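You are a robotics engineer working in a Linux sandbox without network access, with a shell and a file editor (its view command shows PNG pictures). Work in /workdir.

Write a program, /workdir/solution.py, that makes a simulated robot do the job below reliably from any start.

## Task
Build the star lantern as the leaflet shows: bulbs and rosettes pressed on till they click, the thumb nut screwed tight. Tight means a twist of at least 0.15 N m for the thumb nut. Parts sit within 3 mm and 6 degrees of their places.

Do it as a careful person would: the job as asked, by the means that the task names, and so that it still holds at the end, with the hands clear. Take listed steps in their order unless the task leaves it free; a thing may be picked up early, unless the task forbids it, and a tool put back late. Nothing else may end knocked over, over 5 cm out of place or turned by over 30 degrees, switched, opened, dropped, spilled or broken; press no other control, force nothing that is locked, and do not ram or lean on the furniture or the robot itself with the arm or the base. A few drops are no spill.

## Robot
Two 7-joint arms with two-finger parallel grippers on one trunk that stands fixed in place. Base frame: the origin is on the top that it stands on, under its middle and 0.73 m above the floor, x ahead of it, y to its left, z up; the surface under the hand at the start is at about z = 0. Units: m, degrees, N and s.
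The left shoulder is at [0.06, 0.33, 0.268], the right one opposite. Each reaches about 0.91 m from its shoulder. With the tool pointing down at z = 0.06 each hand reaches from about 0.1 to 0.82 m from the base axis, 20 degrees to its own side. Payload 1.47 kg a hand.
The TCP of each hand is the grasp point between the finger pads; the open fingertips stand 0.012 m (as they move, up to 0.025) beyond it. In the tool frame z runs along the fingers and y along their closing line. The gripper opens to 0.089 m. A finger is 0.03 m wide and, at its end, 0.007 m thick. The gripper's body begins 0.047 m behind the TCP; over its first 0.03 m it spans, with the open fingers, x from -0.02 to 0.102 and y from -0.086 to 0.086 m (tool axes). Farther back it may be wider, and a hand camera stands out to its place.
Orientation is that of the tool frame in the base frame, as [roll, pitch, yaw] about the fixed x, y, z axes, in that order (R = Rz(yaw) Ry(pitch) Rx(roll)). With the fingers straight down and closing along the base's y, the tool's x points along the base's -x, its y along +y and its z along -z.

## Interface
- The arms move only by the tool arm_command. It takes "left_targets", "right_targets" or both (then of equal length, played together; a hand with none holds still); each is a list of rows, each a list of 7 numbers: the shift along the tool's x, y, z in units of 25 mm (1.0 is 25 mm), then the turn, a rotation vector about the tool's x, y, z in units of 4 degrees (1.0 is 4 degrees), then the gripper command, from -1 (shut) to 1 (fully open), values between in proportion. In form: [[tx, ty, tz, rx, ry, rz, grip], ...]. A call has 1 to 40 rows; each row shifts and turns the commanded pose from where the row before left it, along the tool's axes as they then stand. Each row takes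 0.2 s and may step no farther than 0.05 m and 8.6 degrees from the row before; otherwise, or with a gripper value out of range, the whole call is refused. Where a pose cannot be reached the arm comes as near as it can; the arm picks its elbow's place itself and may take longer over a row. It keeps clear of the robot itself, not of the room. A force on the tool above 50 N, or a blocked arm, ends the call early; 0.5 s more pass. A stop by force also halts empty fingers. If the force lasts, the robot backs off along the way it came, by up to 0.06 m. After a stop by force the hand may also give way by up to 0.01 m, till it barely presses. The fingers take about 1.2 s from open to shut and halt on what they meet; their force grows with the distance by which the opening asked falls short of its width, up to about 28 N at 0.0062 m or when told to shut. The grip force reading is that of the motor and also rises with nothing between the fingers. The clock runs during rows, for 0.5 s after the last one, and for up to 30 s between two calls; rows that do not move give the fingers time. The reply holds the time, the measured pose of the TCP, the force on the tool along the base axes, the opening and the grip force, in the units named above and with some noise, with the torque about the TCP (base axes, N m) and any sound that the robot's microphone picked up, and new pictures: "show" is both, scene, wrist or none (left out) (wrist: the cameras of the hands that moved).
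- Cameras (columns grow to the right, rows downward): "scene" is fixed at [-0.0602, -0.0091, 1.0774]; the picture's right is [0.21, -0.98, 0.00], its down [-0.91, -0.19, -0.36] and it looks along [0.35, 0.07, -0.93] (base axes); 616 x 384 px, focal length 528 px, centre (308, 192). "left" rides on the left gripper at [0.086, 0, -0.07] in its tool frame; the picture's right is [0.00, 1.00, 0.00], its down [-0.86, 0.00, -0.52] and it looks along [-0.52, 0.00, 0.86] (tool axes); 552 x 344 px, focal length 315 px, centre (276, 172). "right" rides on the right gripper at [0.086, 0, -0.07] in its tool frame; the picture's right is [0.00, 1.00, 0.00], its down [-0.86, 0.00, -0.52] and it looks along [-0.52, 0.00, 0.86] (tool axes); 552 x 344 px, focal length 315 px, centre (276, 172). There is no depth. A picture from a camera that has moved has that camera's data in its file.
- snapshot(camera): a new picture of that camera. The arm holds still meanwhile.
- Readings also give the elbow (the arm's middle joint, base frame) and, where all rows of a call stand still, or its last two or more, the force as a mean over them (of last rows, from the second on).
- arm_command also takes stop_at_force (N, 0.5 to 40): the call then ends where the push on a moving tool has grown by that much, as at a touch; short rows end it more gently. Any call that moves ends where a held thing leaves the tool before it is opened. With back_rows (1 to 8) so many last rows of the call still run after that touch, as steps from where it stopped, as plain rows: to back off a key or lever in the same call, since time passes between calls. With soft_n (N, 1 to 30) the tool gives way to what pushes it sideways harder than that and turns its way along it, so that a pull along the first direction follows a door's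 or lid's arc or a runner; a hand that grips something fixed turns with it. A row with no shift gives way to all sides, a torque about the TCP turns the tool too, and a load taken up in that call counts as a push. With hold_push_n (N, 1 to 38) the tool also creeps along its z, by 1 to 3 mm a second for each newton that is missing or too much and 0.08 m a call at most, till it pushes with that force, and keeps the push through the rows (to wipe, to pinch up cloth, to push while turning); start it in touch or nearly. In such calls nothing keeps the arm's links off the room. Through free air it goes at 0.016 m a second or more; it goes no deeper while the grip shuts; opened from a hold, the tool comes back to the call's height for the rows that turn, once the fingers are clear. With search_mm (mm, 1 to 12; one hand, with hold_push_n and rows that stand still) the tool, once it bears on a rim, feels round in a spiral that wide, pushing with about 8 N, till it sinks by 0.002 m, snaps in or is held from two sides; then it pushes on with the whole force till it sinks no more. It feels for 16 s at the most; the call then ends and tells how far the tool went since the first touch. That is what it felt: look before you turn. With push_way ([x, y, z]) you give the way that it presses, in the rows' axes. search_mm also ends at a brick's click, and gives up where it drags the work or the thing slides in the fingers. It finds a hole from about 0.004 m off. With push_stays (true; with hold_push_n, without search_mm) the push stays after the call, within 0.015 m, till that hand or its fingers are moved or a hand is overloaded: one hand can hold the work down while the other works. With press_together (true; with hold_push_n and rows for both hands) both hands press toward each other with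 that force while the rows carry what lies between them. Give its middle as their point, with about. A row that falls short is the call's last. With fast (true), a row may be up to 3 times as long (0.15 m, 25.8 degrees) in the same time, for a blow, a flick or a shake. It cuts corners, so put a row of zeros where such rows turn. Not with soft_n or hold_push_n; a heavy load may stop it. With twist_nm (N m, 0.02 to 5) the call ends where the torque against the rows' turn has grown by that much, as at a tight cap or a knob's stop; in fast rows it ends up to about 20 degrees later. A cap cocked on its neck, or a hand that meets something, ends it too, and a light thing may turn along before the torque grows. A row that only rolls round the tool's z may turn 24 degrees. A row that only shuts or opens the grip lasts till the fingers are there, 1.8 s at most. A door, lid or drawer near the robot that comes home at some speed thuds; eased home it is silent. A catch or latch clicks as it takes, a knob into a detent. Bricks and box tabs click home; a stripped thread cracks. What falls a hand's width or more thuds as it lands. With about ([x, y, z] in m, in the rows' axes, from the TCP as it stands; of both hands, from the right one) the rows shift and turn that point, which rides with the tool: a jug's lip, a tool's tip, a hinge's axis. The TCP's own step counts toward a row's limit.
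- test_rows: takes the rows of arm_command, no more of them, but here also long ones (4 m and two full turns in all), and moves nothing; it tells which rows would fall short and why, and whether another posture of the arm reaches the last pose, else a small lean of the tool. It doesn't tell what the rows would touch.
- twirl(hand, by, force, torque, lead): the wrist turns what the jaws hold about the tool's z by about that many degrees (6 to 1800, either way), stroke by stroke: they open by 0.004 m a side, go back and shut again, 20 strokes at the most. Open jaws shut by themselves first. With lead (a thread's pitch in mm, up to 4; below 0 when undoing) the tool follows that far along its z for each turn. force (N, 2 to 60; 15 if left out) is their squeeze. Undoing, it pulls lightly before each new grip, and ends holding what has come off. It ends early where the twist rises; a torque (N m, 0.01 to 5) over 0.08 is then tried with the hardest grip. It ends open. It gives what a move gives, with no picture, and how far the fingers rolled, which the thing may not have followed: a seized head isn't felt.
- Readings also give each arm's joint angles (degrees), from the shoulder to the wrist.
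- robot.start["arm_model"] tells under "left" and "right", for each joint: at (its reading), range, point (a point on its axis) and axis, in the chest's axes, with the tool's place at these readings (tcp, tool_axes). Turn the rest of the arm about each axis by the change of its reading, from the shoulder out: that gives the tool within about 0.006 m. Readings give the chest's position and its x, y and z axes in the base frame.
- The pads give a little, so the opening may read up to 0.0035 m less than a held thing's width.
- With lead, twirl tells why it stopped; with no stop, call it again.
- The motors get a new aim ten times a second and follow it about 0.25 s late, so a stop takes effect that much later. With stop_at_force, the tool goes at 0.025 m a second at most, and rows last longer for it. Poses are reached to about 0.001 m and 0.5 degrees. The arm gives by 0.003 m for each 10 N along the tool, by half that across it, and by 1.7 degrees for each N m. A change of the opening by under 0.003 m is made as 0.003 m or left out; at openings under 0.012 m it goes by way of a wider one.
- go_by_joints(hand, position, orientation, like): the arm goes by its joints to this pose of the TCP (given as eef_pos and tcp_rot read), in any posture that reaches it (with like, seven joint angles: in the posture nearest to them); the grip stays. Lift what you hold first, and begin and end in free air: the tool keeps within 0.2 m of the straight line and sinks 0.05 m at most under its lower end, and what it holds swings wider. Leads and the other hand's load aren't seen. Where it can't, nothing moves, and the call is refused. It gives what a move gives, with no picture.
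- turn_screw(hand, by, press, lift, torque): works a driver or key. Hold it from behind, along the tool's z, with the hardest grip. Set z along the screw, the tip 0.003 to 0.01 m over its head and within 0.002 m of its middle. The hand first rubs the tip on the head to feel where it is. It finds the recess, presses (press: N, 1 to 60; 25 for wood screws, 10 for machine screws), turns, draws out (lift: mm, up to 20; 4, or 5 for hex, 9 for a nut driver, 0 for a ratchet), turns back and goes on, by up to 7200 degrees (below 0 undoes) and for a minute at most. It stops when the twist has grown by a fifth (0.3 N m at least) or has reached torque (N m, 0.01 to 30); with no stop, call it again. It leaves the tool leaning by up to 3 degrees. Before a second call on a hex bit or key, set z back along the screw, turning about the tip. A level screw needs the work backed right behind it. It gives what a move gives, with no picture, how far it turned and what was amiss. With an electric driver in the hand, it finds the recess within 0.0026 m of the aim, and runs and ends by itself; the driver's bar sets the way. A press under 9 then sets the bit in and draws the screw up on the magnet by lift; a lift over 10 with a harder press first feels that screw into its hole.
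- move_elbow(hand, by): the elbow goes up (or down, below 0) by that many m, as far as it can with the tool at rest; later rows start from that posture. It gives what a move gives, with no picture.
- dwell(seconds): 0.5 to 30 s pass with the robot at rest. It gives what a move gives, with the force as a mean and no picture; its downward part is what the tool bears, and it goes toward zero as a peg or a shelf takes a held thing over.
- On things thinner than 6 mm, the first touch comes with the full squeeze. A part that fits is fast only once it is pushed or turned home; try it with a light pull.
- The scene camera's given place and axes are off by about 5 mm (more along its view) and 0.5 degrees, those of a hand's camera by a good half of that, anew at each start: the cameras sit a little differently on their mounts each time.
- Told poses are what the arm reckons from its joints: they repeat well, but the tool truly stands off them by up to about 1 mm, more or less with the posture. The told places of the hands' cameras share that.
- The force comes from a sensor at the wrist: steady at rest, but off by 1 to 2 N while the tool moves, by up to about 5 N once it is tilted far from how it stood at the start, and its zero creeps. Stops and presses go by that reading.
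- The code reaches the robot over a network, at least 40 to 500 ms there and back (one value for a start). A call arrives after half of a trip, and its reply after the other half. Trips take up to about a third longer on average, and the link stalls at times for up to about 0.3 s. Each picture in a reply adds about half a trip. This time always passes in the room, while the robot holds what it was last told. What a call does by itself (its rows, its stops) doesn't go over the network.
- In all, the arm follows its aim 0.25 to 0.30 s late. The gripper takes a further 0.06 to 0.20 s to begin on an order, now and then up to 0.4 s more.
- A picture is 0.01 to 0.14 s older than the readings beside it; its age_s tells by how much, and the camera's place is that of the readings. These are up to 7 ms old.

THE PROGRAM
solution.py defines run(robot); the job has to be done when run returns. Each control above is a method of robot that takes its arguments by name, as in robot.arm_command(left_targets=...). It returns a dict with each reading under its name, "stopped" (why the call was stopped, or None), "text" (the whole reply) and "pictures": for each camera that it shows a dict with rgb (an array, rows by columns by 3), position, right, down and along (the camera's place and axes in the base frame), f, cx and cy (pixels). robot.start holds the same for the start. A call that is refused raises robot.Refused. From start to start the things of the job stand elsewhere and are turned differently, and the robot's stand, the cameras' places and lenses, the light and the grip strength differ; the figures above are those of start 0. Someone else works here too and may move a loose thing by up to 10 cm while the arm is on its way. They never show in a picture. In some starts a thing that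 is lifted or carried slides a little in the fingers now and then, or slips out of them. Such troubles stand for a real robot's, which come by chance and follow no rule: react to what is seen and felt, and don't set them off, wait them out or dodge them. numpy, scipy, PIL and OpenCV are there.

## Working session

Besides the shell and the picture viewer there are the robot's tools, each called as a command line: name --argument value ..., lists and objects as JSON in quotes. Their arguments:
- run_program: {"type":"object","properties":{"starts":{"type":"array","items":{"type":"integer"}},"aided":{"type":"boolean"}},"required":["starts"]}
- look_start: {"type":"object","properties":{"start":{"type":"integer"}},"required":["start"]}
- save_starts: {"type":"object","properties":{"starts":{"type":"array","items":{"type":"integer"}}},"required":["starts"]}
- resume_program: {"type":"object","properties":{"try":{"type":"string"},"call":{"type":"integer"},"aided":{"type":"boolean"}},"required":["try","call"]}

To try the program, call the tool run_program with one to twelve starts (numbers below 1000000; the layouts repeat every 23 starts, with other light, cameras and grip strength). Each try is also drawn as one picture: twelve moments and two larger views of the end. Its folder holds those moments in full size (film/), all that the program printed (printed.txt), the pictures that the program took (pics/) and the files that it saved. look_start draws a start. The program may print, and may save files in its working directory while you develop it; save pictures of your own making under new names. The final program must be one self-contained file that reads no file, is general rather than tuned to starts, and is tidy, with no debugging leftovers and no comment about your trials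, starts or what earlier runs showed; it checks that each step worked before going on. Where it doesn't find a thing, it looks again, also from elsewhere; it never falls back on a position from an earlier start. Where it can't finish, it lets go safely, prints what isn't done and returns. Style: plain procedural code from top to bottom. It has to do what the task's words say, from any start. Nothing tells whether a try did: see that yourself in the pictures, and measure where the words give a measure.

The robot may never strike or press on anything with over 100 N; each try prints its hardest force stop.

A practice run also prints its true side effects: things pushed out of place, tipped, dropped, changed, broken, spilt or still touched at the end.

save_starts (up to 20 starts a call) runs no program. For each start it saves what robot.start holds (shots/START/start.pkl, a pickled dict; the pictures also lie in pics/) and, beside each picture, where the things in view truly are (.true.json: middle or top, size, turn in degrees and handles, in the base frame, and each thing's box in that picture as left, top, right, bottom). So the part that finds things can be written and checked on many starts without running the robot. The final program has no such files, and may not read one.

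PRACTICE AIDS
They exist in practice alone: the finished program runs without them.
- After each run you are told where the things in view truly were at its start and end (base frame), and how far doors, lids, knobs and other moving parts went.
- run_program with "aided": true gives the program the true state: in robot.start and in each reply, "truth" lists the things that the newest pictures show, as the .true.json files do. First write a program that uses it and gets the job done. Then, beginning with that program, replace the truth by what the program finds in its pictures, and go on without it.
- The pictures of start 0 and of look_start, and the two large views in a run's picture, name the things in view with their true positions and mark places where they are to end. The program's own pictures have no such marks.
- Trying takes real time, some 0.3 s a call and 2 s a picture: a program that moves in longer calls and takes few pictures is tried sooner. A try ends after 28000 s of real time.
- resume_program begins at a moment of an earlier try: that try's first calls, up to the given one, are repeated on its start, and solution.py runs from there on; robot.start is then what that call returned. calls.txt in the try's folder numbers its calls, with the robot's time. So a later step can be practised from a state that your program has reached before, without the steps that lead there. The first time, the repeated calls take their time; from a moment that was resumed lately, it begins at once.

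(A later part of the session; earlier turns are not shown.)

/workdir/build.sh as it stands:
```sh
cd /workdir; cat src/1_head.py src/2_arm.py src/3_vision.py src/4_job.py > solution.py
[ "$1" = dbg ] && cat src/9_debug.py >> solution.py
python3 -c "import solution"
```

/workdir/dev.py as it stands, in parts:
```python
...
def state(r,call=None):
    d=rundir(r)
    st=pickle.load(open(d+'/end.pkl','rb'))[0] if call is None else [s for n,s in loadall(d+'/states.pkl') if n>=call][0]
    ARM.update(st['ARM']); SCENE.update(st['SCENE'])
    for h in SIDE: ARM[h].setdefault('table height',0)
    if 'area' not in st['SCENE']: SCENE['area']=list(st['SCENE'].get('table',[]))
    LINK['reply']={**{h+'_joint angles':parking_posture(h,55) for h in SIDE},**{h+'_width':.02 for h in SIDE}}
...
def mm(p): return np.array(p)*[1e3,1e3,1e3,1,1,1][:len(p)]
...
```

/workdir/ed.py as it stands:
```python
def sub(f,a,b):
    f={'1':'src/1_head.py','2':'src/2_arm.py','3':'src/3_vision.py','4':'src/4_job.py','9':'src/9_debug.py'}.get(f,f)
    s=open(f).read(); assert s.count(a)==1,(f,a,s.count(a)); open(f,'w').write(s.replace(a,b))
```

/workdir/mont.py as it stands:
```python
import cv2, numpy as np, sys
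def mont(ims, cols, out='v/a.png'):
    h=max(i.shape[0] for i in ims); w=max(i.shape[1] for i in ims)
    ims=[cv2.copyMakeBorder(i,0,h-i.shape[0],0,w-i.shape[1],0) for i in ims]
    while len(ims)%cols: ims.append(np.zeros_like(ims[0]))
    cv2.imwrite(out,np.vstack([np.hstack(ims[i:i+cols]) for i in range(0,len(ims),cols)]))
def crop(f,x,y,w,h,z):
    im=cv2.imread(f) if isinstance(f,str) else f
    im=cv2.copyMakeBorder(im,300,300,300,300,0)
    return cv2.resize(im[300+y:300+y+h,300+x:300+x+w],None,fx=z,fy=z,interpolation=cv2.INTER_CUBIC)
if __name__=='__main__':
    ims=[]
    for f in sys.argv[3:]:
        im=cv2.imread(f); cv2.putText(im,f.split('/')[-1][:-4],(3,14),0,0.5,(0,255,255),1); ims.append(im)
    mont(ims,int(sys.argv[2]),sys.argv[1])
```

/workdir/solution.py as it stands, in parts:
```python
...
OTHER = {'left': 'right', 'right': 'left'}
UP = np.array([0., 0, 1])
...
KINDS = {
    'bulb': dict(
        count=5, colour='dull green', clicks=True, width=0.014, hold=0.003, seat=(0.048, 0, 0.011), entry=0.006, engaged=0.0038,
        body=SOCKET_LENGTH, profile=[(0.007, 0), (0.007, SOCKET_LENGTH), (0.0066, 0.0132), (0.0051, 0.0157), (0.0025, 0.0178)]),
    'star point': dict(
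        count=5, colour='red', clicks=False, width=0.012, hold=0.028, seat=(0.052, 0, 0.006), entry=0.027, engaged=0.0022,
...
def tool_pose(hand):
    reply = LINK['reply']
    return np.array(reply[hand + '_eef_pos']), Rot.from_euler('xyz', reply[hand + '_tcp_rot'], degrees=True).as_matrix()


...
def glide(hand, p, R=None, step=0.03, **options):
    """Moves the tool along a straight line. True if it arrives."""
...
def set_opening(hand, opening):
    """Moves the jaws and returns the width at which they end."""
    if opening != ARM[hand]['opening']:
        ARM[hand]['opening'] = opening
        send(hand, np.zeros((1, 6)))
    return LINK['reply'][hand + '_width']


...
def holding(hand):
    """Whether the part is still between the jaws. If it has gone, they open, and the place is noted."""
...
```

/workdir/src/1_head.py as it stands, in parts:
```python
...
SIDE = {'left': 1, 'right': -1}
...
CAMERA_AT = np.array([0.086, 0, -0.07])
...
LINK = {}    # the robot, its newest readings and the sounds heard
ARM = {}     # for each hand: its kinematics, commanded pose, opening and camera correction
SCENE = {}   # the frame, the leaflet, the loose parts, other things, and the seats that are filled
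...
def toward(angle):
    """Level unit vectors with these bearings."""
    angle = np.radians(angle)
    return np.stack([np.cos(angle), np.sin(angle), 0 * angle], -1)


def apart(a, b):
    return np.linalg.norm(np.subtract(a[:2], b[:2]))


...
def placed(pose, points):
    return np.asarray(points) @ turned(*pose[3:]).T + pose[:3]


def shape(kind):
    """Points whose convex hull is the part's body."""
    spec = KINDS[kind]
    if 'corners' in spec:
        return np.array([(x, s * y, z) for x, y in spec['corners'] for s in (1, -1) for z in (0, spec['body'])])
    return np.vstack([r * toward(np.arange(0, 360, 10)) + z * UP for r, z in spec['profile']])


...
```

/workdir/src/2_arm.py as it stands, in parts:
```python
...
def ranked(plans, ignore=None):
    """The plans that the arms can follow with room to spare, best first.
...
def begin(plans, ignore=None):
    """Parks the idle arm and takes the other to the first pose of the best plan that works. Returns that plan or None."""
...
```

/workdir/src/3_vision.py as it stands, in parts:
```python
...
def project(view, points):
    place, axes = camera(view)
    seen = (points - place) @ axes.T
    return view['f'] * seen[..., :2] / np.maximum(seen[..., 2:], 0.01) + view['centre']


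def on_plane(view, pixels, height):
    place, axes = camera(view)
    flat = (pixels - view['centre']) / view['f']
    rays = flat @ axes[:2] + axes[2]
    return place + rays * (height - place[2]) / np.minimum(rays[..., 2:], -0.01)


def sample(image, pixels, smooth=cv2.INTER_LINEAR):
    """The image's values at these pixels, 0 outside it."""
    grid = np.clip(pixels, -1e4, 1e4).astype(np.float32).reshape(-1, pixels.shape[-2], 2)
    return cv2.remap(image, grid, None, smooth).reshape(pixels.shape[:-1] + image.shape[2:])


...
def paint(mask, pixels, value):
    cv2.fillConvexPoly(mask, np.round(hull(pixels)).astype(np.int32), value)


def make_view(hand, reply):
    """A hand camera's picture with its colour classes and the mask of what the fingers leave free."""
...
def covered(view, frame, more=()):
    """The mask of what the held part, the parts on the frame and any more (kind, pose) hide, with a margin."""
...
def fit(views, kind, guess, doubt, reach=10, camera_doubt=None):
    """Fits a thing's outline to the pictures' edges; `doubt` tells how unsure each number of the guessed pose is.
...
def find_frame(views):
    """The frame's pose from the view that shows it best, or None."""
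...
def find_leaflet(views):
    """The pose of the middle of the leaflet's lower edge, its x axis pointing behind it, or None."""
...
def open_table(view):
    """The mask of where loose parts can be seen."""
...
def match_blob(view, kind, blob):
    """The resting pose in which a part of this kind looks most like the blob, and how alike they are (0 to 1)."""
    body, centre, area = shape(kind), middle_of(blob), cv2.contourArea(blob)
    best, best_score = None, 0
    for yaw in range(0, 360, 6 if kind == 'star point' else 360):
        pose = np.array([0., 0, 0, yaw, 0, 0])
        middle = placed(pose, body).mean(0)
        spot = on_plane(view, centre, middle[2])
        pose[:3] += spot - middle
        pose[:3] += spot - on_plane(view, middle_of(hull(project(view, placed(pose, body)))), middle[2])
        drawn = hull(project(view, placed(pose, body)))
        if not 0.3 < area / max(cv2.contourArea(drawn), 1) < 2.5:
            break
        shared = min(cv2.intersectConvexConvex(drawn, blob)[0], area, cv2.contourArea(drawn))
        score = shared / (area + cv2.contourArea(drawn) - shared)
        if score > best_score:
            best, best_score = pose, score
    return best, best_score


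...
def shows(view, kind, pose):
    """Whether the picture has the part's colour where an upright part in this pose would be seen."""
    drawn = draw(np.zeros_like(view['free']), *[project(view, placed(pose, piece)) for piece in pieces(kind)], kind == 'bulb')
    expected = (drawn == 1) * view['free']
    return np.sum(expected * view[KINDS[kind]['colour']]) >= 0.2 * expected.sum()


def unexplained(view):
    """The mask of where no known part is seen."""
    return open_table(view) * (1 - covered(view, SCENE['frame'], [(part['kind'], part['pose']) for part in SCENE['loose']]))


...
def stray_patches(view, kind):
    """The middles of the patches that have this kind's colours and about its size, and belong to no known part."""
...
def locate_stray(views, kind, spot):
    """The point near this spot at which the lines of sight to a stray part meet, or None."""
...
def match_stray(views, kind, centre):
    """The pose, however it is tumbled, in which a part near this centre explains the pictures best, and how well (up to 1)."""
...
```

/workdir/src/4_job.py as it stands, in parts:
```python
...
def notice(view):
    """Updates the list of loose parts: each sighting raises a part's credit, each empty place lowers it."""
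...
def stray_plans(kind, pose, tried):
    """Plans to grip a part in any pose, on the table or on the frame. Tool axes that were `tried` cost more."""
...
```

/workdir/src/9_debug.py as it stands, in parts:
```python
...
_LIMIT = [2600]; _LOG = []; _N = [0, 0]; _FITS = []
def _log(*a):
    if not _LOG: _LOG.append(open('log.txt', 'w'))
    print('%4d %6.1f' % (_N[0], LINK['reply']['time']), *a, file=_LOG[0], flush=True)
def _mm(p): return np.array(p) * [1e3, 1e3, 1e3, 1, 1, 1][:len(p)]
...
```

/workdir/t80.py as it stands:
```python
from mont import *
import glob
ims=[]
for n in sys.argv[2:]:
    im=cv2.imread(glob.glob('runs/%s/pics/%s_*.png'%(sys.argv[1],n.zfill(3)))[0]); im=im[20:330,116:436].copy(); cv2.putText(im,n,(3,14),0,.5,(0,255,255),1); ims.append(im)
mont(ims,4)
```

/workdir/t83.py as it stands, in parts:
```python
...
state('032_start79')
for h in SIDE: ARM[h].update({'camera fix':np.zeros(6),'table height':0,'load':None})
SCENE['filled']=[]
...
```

View /workdir/runs/034_start88/film.png

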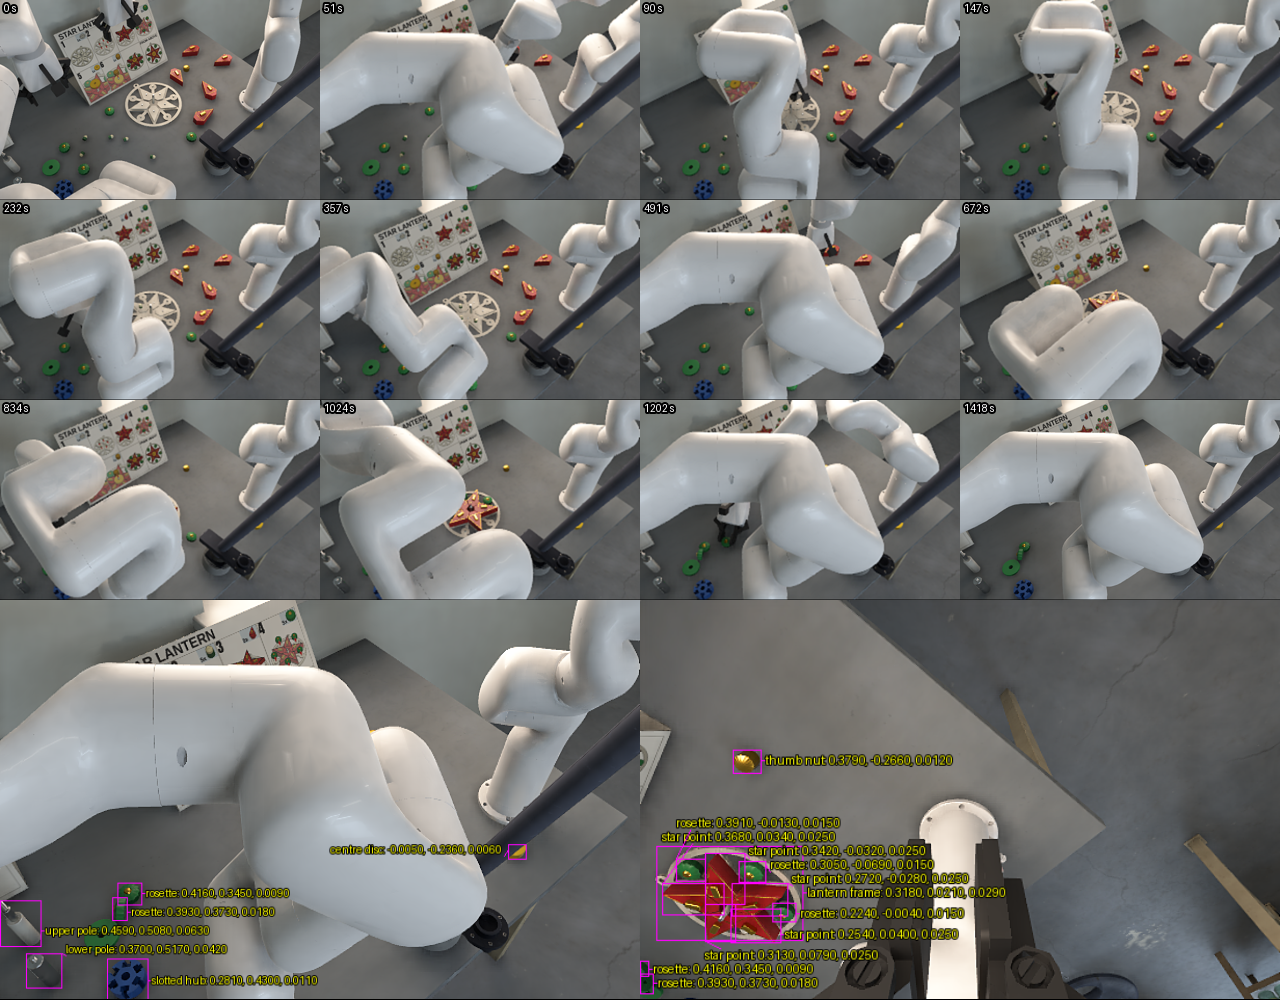

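```bash
cd /workdir && mkdir -p old34 && cp src/* old34/ && cp solution.py old34/; python3 - <<'E'
import glob,json
fs=sorted(glob.glob('/workdir/runs/034_start88/pics/*.json'),key=lambda f:int(f.split('/')[-1].split('_')[0]))
for f in fs:
    n=int(f.split('/')[-1].split('_')[0])
    if n>520: print(f.split('/')[-1][:-5].replace('_right','r').replace('_left','l'),[round(x*100) for x in json.load(open(f))['position']],end=' ')
E
```

```text
521l [25, 27, 21] 523l [25, 27, 13] 537l [30, -6, 38] 540l [30, -7, 38] 543l [36, 44, 50] 546l [52, 29, 50] 549l [42, 4, 50] 552l [22, 7, 50] 558r [36, -44, 50] 561r [52, -29, 50] 564r [42, -4, 50] 567r [22, -7, 50] 572l [49, 35, 23] 577l [35, 40, 25] 580l [28, 38, 23] 588l [39, 27, 23] 591l [50, 32, 20] 593l [50, 32, 20] 599r [28, 32, 19] 605l [39, 27, 20] 609l [32, 51, 50] 612l [48, 36, 50] 616l [38, 11, 50] 619l [18, 14, 50] 623r [32, -51, 50] 626r [48, -36, 50] 629r [38, -11, 50] 632r [18, -14, 50] 637l [51, 35, 23] 640l [41, 39, 25] 643l [31, 40, 23] 648l [41, 24, 23] 651l [40, 37, 50] 654l [56, 22, 50] 657l [46, -3, 50] 660l [26, 0, 50] 664r [40, -37, 50] 667r [56, -22, 50] 670r [46, 3, 50] 673r [26, 0, 50] 677l [28, 58, 50] 680l [44, 43, 50] 683l [34, 18, 50] 686l [14, 21, 50] 691r [28, -58, 50] 694r [44, -43, 50] 697r [34, -18, 50] 700r [14, -21, 50] 704r [49, 7, 21] 706r [49, 7, 12] 713r [47, -4, 21] 715r [47, -4, 12] 730r [21, -3, 21] 732r [21, -3, 12] 739r [30, -15, 21] 741r [30, -16, 12] 753r [17, 10, 18] 755r [15, 12, 9] 770l [39, 27, 38] 773l [39, 26, 38] 776l [51, 37, 23] 780l [41, 42, 25] 783l [30, 40, 23] 787l [41, 27, 23] 790l [36, 44, 50] 793l [52, 29, 50] 797l [42, 4, 50] 800l [22, 7, 50] 805r [36, -44, 50] 808r [52, -29, 50] 811r [42, -4, 50] 814r [22, -7, 50] 818r [21, 10, 18] 822l [16, 12, 37] 825l [11, 19, 38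] 828l [27, 20, 20] 831l [13, 24, 25] 835l [7, 20, 25] 838l [11, 4, 20] 858l [37, 28, 38] 862l [37, 27, 38] 865l [48, 28, 23] 868l [37, 38, 23] 874r [27, 27, 23] 879l [37, 17, 23] 903r [33, 35, 21] 905r [33, 35, 12] 912r [31, 2, 21] 914r [31, 2, 12] 925l [36, 44, 50] 928l [52, 29, 50] 931l [42, 4, 50] 934l [22, 7, 50] 939r [36, -44, 50] 942r [52, -29, 50] 945r [42, -4, 50] 949r [22, -7, 50] 954l [51, 36, 23] 957l [40, 41, 25] 960l [30, 39, 23] 964l [40, 25, 23] 967l [50, 32, 20] 969l [50, 32, 20] 975r [28, 32, 19] 981l [39, 27, 20] 985l [32, 51, 50] 988l [48, 36, 50] 991l [38, 11, 50] 994l [18, 14, 50] 999r [32, -51, 50] 1002r [48, -36, 50] 1005r [38, -11, 50] 1008r [18, -14, 50] 1012l [40, 37, 50] 1015l [56, 22, 50] 1018l [46, -3, 50] 1021l [26, 0, 50] 1025r [40, -37, 50] 1028r [56, -22, 50] 1031r [46, 3, 50] 1034r [26, 0, 50] 1038l [28, 58, 50] 1041l [44, 43, 50] 1044l [34, 18, 50] 1047l [14, 21, 50] 1051r [28, -58, 50] 1055r [44, -43, 50] 1058r [34, -18, 50] 1061r [14, -21, 50] 
```

```bash
cd /workdir && python3 t80.py 034_start88 543 572 577 580 588 591 599 605
```

```text
(no output)
```

View /workdir/v/a.png

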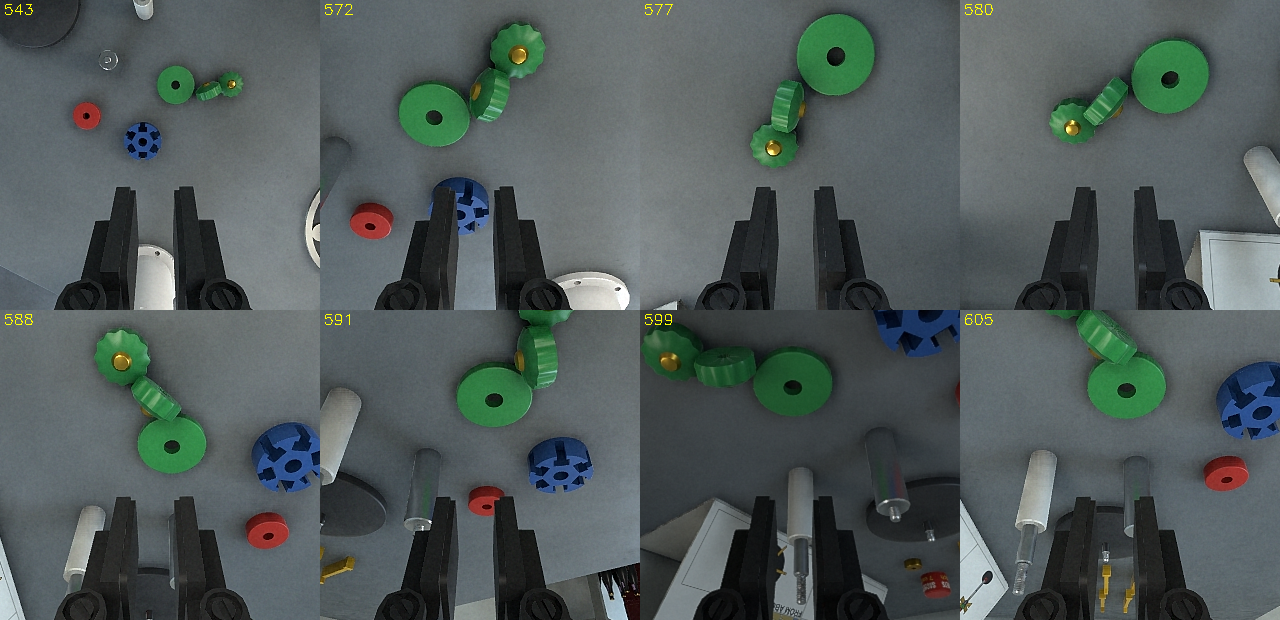

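```bash
cd /workdir && cat > e12.py <<'E'
from ed import sub
sub('3','''def shows(view, kind, pose):
    """Whether the picture has the part's colour where an upright part in this pose would be seen."""
''','''def shows(view, kind, pose, least=0.2):
    """Whether the picture has the part's colour in at least this share of where a part in this pose would be seen."""
''')
sub('3',">= 0.2 * expected.sum()",">= least * expected.sum()")
sub('3','''    """The mask of where no known part is seen."""
    return open_table(view) * (1 - covered(view, SCENE['frame'], [(part['kind'], part['pose']) for part in SCENE['loose']]))
''','''    """The mask of where neither a known part nor a thing of the neighbouring work is seen."""
    mask = open_table(view) * (1 - covered(view, SCENE['frame'], [(part['kind'], part['pose']) for part in SCENE['loose']]))
    for x, y, radius in SCENE['foreign']:
        rim = (radius + 0.002) * toward(np.arange(0, 360, 15))
        paint(mask, project(view, np.vstack([rim + [x, y, z] for z in (0, 0.01)])), 0)
    return mask
''')
sub('4','''        elif sample(table, project(view, placed(part['pose'], 1.3 * shape(part['kind'])))).min() > 0.99:
            part['credit'] -= 0.4
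''','''        elif sample(table, project(view, placed(part['pose'], 1.3 * shape(part['kind'])))).min() > 0.99:
            if part['kind'] != 'bulb' and shows(view, part['kind'], part['pose'], 0.8):  # it touches a thing of its own colour
                part['seen'] = view
            else:
                part['credit'] -= 0.4
''')
sub('4','''        notice(view)
    SCENE['area'] +=''','''        notice(view)
    SCENE['foreign'] = list(SCENE['others'])
    SCENE['area'] +=''')
sub('4',"others=[], filled=[]","others=[], foreign=[], filled=[]")
sub('4','''        plan = begin(stray_plans(kind, pose, tried))
        if plan is None:
            return False
''','''        plans = stray_plans(kind, pose, tried)
        plan = begin(plans)
        if plan is None:  # the things close by may be low enough for the fingers, which feel their way down
            SCENE['others'] = [thing for thing in SCENE['others'] if apart(thing, spot) > 0.08]
            plan = begin(plans)
        if plan is None:
            return False
''')
E
python3 e12.py; bash build.sh dbg; sed -i "s/    if 'area' not in st/    SCENE.setdefault('foreign',[])\n    if 'area' not in st/" dev.py
cat >> dev.py <<'E'
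def picview(run,n,width=.014):
    f=glob.glob('runs/%s/pics/%s_*.json'%(run,str(n).zfill(3)))[0]; h=f[:-5].split('_')[-1]
    j=json.load(open(f)); j['rgb']=cv2.imread(f[:-4]+'png')[...,::-1]
    R=Rot.from_matrix(np.array([j['right'],j['down'],j['along']]).T@np.array([[0,1,0],[-.857,0,-.516],[-.516,0,.857]])); p=np.array(j['position'])-R.apply(CAMERA_AT)
    x={'pictures':{h:j},h+'_eef_pos':p,h+'_tcp_rot':R.as_euler('xyz',degrees=True),h+'_width':width}; LINK['reply']={**LINK.get('reply',{}),**x}
    return make_view(h,x)
def picnums(run): return sorted({int(f.split('/')[-1].split('_')[0]) for f in glob.glob('runs/%s/pics/*.json'%run)})
E
cat > t85.py <<'E'
from dev import *
state('030_start65'); run='034_start88'
for h in SIDE: ARM[h].update({'camera fix':np.zeros(6),'table height':0,'load':None})
SCENE.update(filled=[],loose=[],others=[],foreign=[])
N=picnums(run)[1:]; V=[picview(run,n) for n in N[:18]]
SCENE['frame']=find_frame(V[:8])
for vs in (V[8:13],V[13:18]):
    pose,share=fit(vs,'frame',SCENE['frame'],np.array([0.01,0.01,0.002,3,0,0]),camera_doubt=np.repeat([0.003,0.4],3)); print(mm(pose),share,[v['hand'] for v in vs])
    ARM[vs[0]['hand']]['table height'],SCENE['frame']=pose[2],pose*[1,1,0,1,1,1]
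SCENE['leaflet']=find_leaflet(V[:8])
for v in V[:8]: notice(v)
SCENE['foreign']=list(SCENE['others']); print(np.array(SCENE['foreign'])*1000)
SCENE['loose']=[p for p in SCENE['loose'] if p['kind'] not in('bulb','star point') and apart(p['pose'],(.296,.345))>.02]
SCENE['frame']=np.array([.310,.019,0,15,0,0]); SCENE['filled']=[(k,i) for k in('bulb','star point') for i in range(5)]
def show(): print([(p['kind'][:3],mm(p['pose'])[:2].round().tolist(),round(p['credit'],1)) for p in SCENE['loose']],np.round(np.array(SCENE['others'])*1000).tolist())
show()
S=[picview(run,n) for n in (543,546,549,552,558,561,564,567)]
for v in S: notice(v)
show()
spots=[on_plane(v,px,.015) for v in S for px in stray_patches(v,'rosette')]; print(np.array(spots)*1000)
C=[picview(run,n) for n in (572,577,580,588)]
spot=locate_stray(C,'rosette',spots[0]); print(spot*1000)
pose,score=match_stray(C,'rosette',spot); print(mm(pose),score)
plans=stray_plans('rosette',pose,[]); print(len(plans),[(p['hand'],round(p['cost'],1)) for p in ranked(plans)[:3]])
SCENE['others']=list(SCENE['foreign']); print(len(plans),[(p['hand'],round(p['cost'],1)) for p in ranked(plans)[:3]])
mont([(v['rgb'][...,::-1]*(.4+.6*unexplained(v)[...,None])).clip(0,255).astype('u1')[:250,116:436] for v in C],4)
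E
python3 t85.py
```

```text
[340.5 -22.9   0.3 354.3   0.    0. ] 0.9961064243997404 ['right', 'right', 'right', 'right', 'right']
[340.4 -22.3  -0.1 354.1   0.    0. ] 0.9973873285434357 ['left', 'left', 'left', 'left', 'left']
[[380.6 417.7  32.7]
 [283.  433.3  36.9]
 [675.1 683.9  26.2]
 [310.4 823.4  38.7]]
[('ros', [431.0, 132.0], 2), ('ros', [413.0, 347.0], 2), ('thu', [381.0, -267.0], 2), ('ros', [125.0, -12.0], 1.9), ('cen', [-4.0, -235.0], 0.9), ('ros', [96.0, 218.0], 1.9)] [[381.0, 418.0, 33.0], [283.0, 433.0, 37.0], [675.0, 684.0, 26.0], [310.0, 823.0, 39.0]]
[('ros', [431.0, 132.0], 2), ('ros', [413.0, 347.0], 1.6), ('thu', [381.0, -267.0], 2), ('ros', [126.0, -11.0], 2), ('cen', [-4.0, -235.0], 1.9), ('ros', [96.0, 218.0], 2)] [[283.0, 433.0, 37.0], [675.0, 684.0, 27.0], [310.0, 821.0, 37.0]]
[[389.2 374.3  15. ]
 [397.  372.9  15. ]]
[391.6 373.4  14.2]
[389.  368.8  17.4 -16.6  71.  -62.9] 0.8396173715591431
460 [('left', np.float64(12.4)), ('right', np.float64(16.4)), ('right', np.float64(16.5))]
460 []
```

View /workdir/v/a.png

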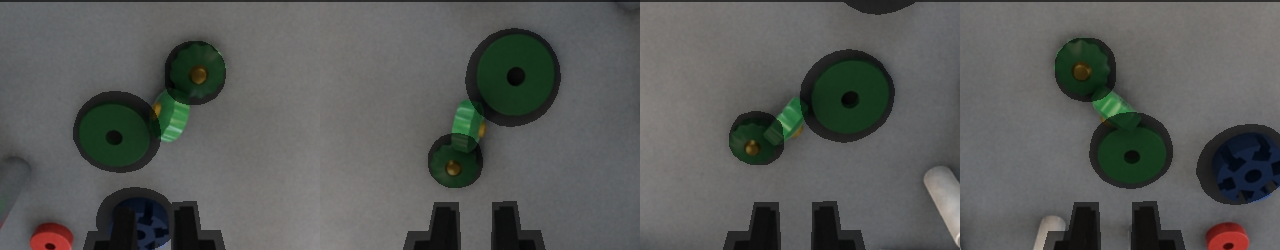

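```bash
cd /workdir && python3 - <<'E'
from ed import sub
sub('4',"part['pose'], 0.8):  #","part['pose'], 0.7):  #")
E
cat > ex15.py <<'E'

import random as _rnd
_LIMIT[0] = 3600
_pick0 = pick
_drops = []
def pick(part):
    hand = _pick0(part)
    _rnd.seed(repr(LINK['reply']['time']) + repr(part['pose']))
    k = part['kind']
    if hand and _drops.count(k) < (2 if KINDS[k]['count'] > 1 else 1) and _rnd.random() < {'bulb': 0.13, 'star point': 0.25, 'rosette': 0.3, 'centre disc': 0.7, 'thumb nut': 0.9}[k]:
        _drops.append(k)
        p, R = ARM[hand]['aim']
        d = (SCENE['frame'][:3] - p) * [1, 1, 0]
        u = _rnd.choice([0, 0, 0.1, 0.2, 0.4, 0.7]) if R[2, 2] < -0.99 and apart(p, ARM[hand]['points'][0]) > 0.2 and apart(p, (0, 0)) > 0.2 and apart(p, ARM[OTHER[hand]]['points'][0]) > 0.2 else 0
        if u:
            glide(hand, p + u * d)
        _log('DROP', k, _mm(tool_pose(hand)[0]), 'u', u)
        if u:
            ARM[hand]['opening'] = ARM[hand]['load']['width'] + 0.012
            glide(hand, p + u * d + 0.08 * d / np.linalg.norm(d) + 0.01 * UP, step=0.018)
        else:
            set_opening(hand, ARM[hand]['load']['width'] + 0.012)
        set_opening(hand, 0)
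        holding(hand)
        return None
    return hand
E
bash build.sh dbg; cat ex15.py >> solution.py; python3 -c "import solution"; cat sm.sh lg.sh
```

```text
# short summary of a log
grep -E 'DROP|STRAY|PICK|picked|SET_DOWN|PUT_ON|REFIND|SURVEY|short|heard|end press|end tight|Error:|REFUSED|fall short|left the|stopped' runs/*$1/log.txt | grep -v -E ': touch$|TIGHTEN' | sed -E 's/( \| )?stops so far: [0-9]+, the hardest at [0-9]+ N//; s/head pan, tilt: [^]]*\]//; s/ +/ /g; s/^ ?([0-9]+) [0-9.]+ /\1 /; s/^([0-9]+) PICK (...)[a-z ]* \[ ?(-?[0-9]+)[.0-9]* (-?[0-9]+).*/| \1 \2(\3,\4)/; s/^[0-9]+ picked None.*/FAIL/; s/^[0-9]+ picked (.).*/\1/; s/^[0-9]+ STRAY.*(lean.*)/\1/; s/^[0-9]+ DROP.*/DROP/; s/^([0-9]+) REFUSED.*/refused/; s/^[0-9]+ SET_DOWN.*/dn/; s/^[0-9]+ PUT_ON.*/on/; s/^[0-9]+ short ([-0-9.]*).*/s\1/; s/.*search_mm.*heard: snap.*/srch+snap/; s/.*search_mm.*/srch/; s/.*would fall short.*/unreach/; s/^([0-9]+) .*left the tool.*/SLIP@\1/;  s/.*torque grew.*/seat/; s/^([0-9]+) .*(stopped.*)/\1 \2/; s/.*, ([-0-9]*)\.[0-9]\] .*heard: (.*)/\2\1/; s/^[0-9]+ end [a-z_]* //; s/^[0-9]+ REFIND.*/REFIND/; s/^[0-9]+ SURVEY_VIEWS/SURVEY/' | uniq | grep -v '^True$' | cut -c1-140 | tr '\n' ' ' | sed -E 's/on s[0-9.]* /on /g' | cut -c1-${2:-2200}; echo
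# log between calls
awk -v a=$2 -v b=$3 '$1+0>=a && $1+0<=b' runs/*$1/log.txt | grep -v loose | sed -E "s/(\| )?stops so far: [0-9]+, the hardest at [0-9]+ N//; s/head pan, tilt: [^]]*\]//; s/ +/ /g; s/\{'show': 'wrist'\}//; s/^ ?([0-9]+) [0-9.]+/\1/; s/\. arm_c //" | uniq | cut -c1-${4:-190}
```

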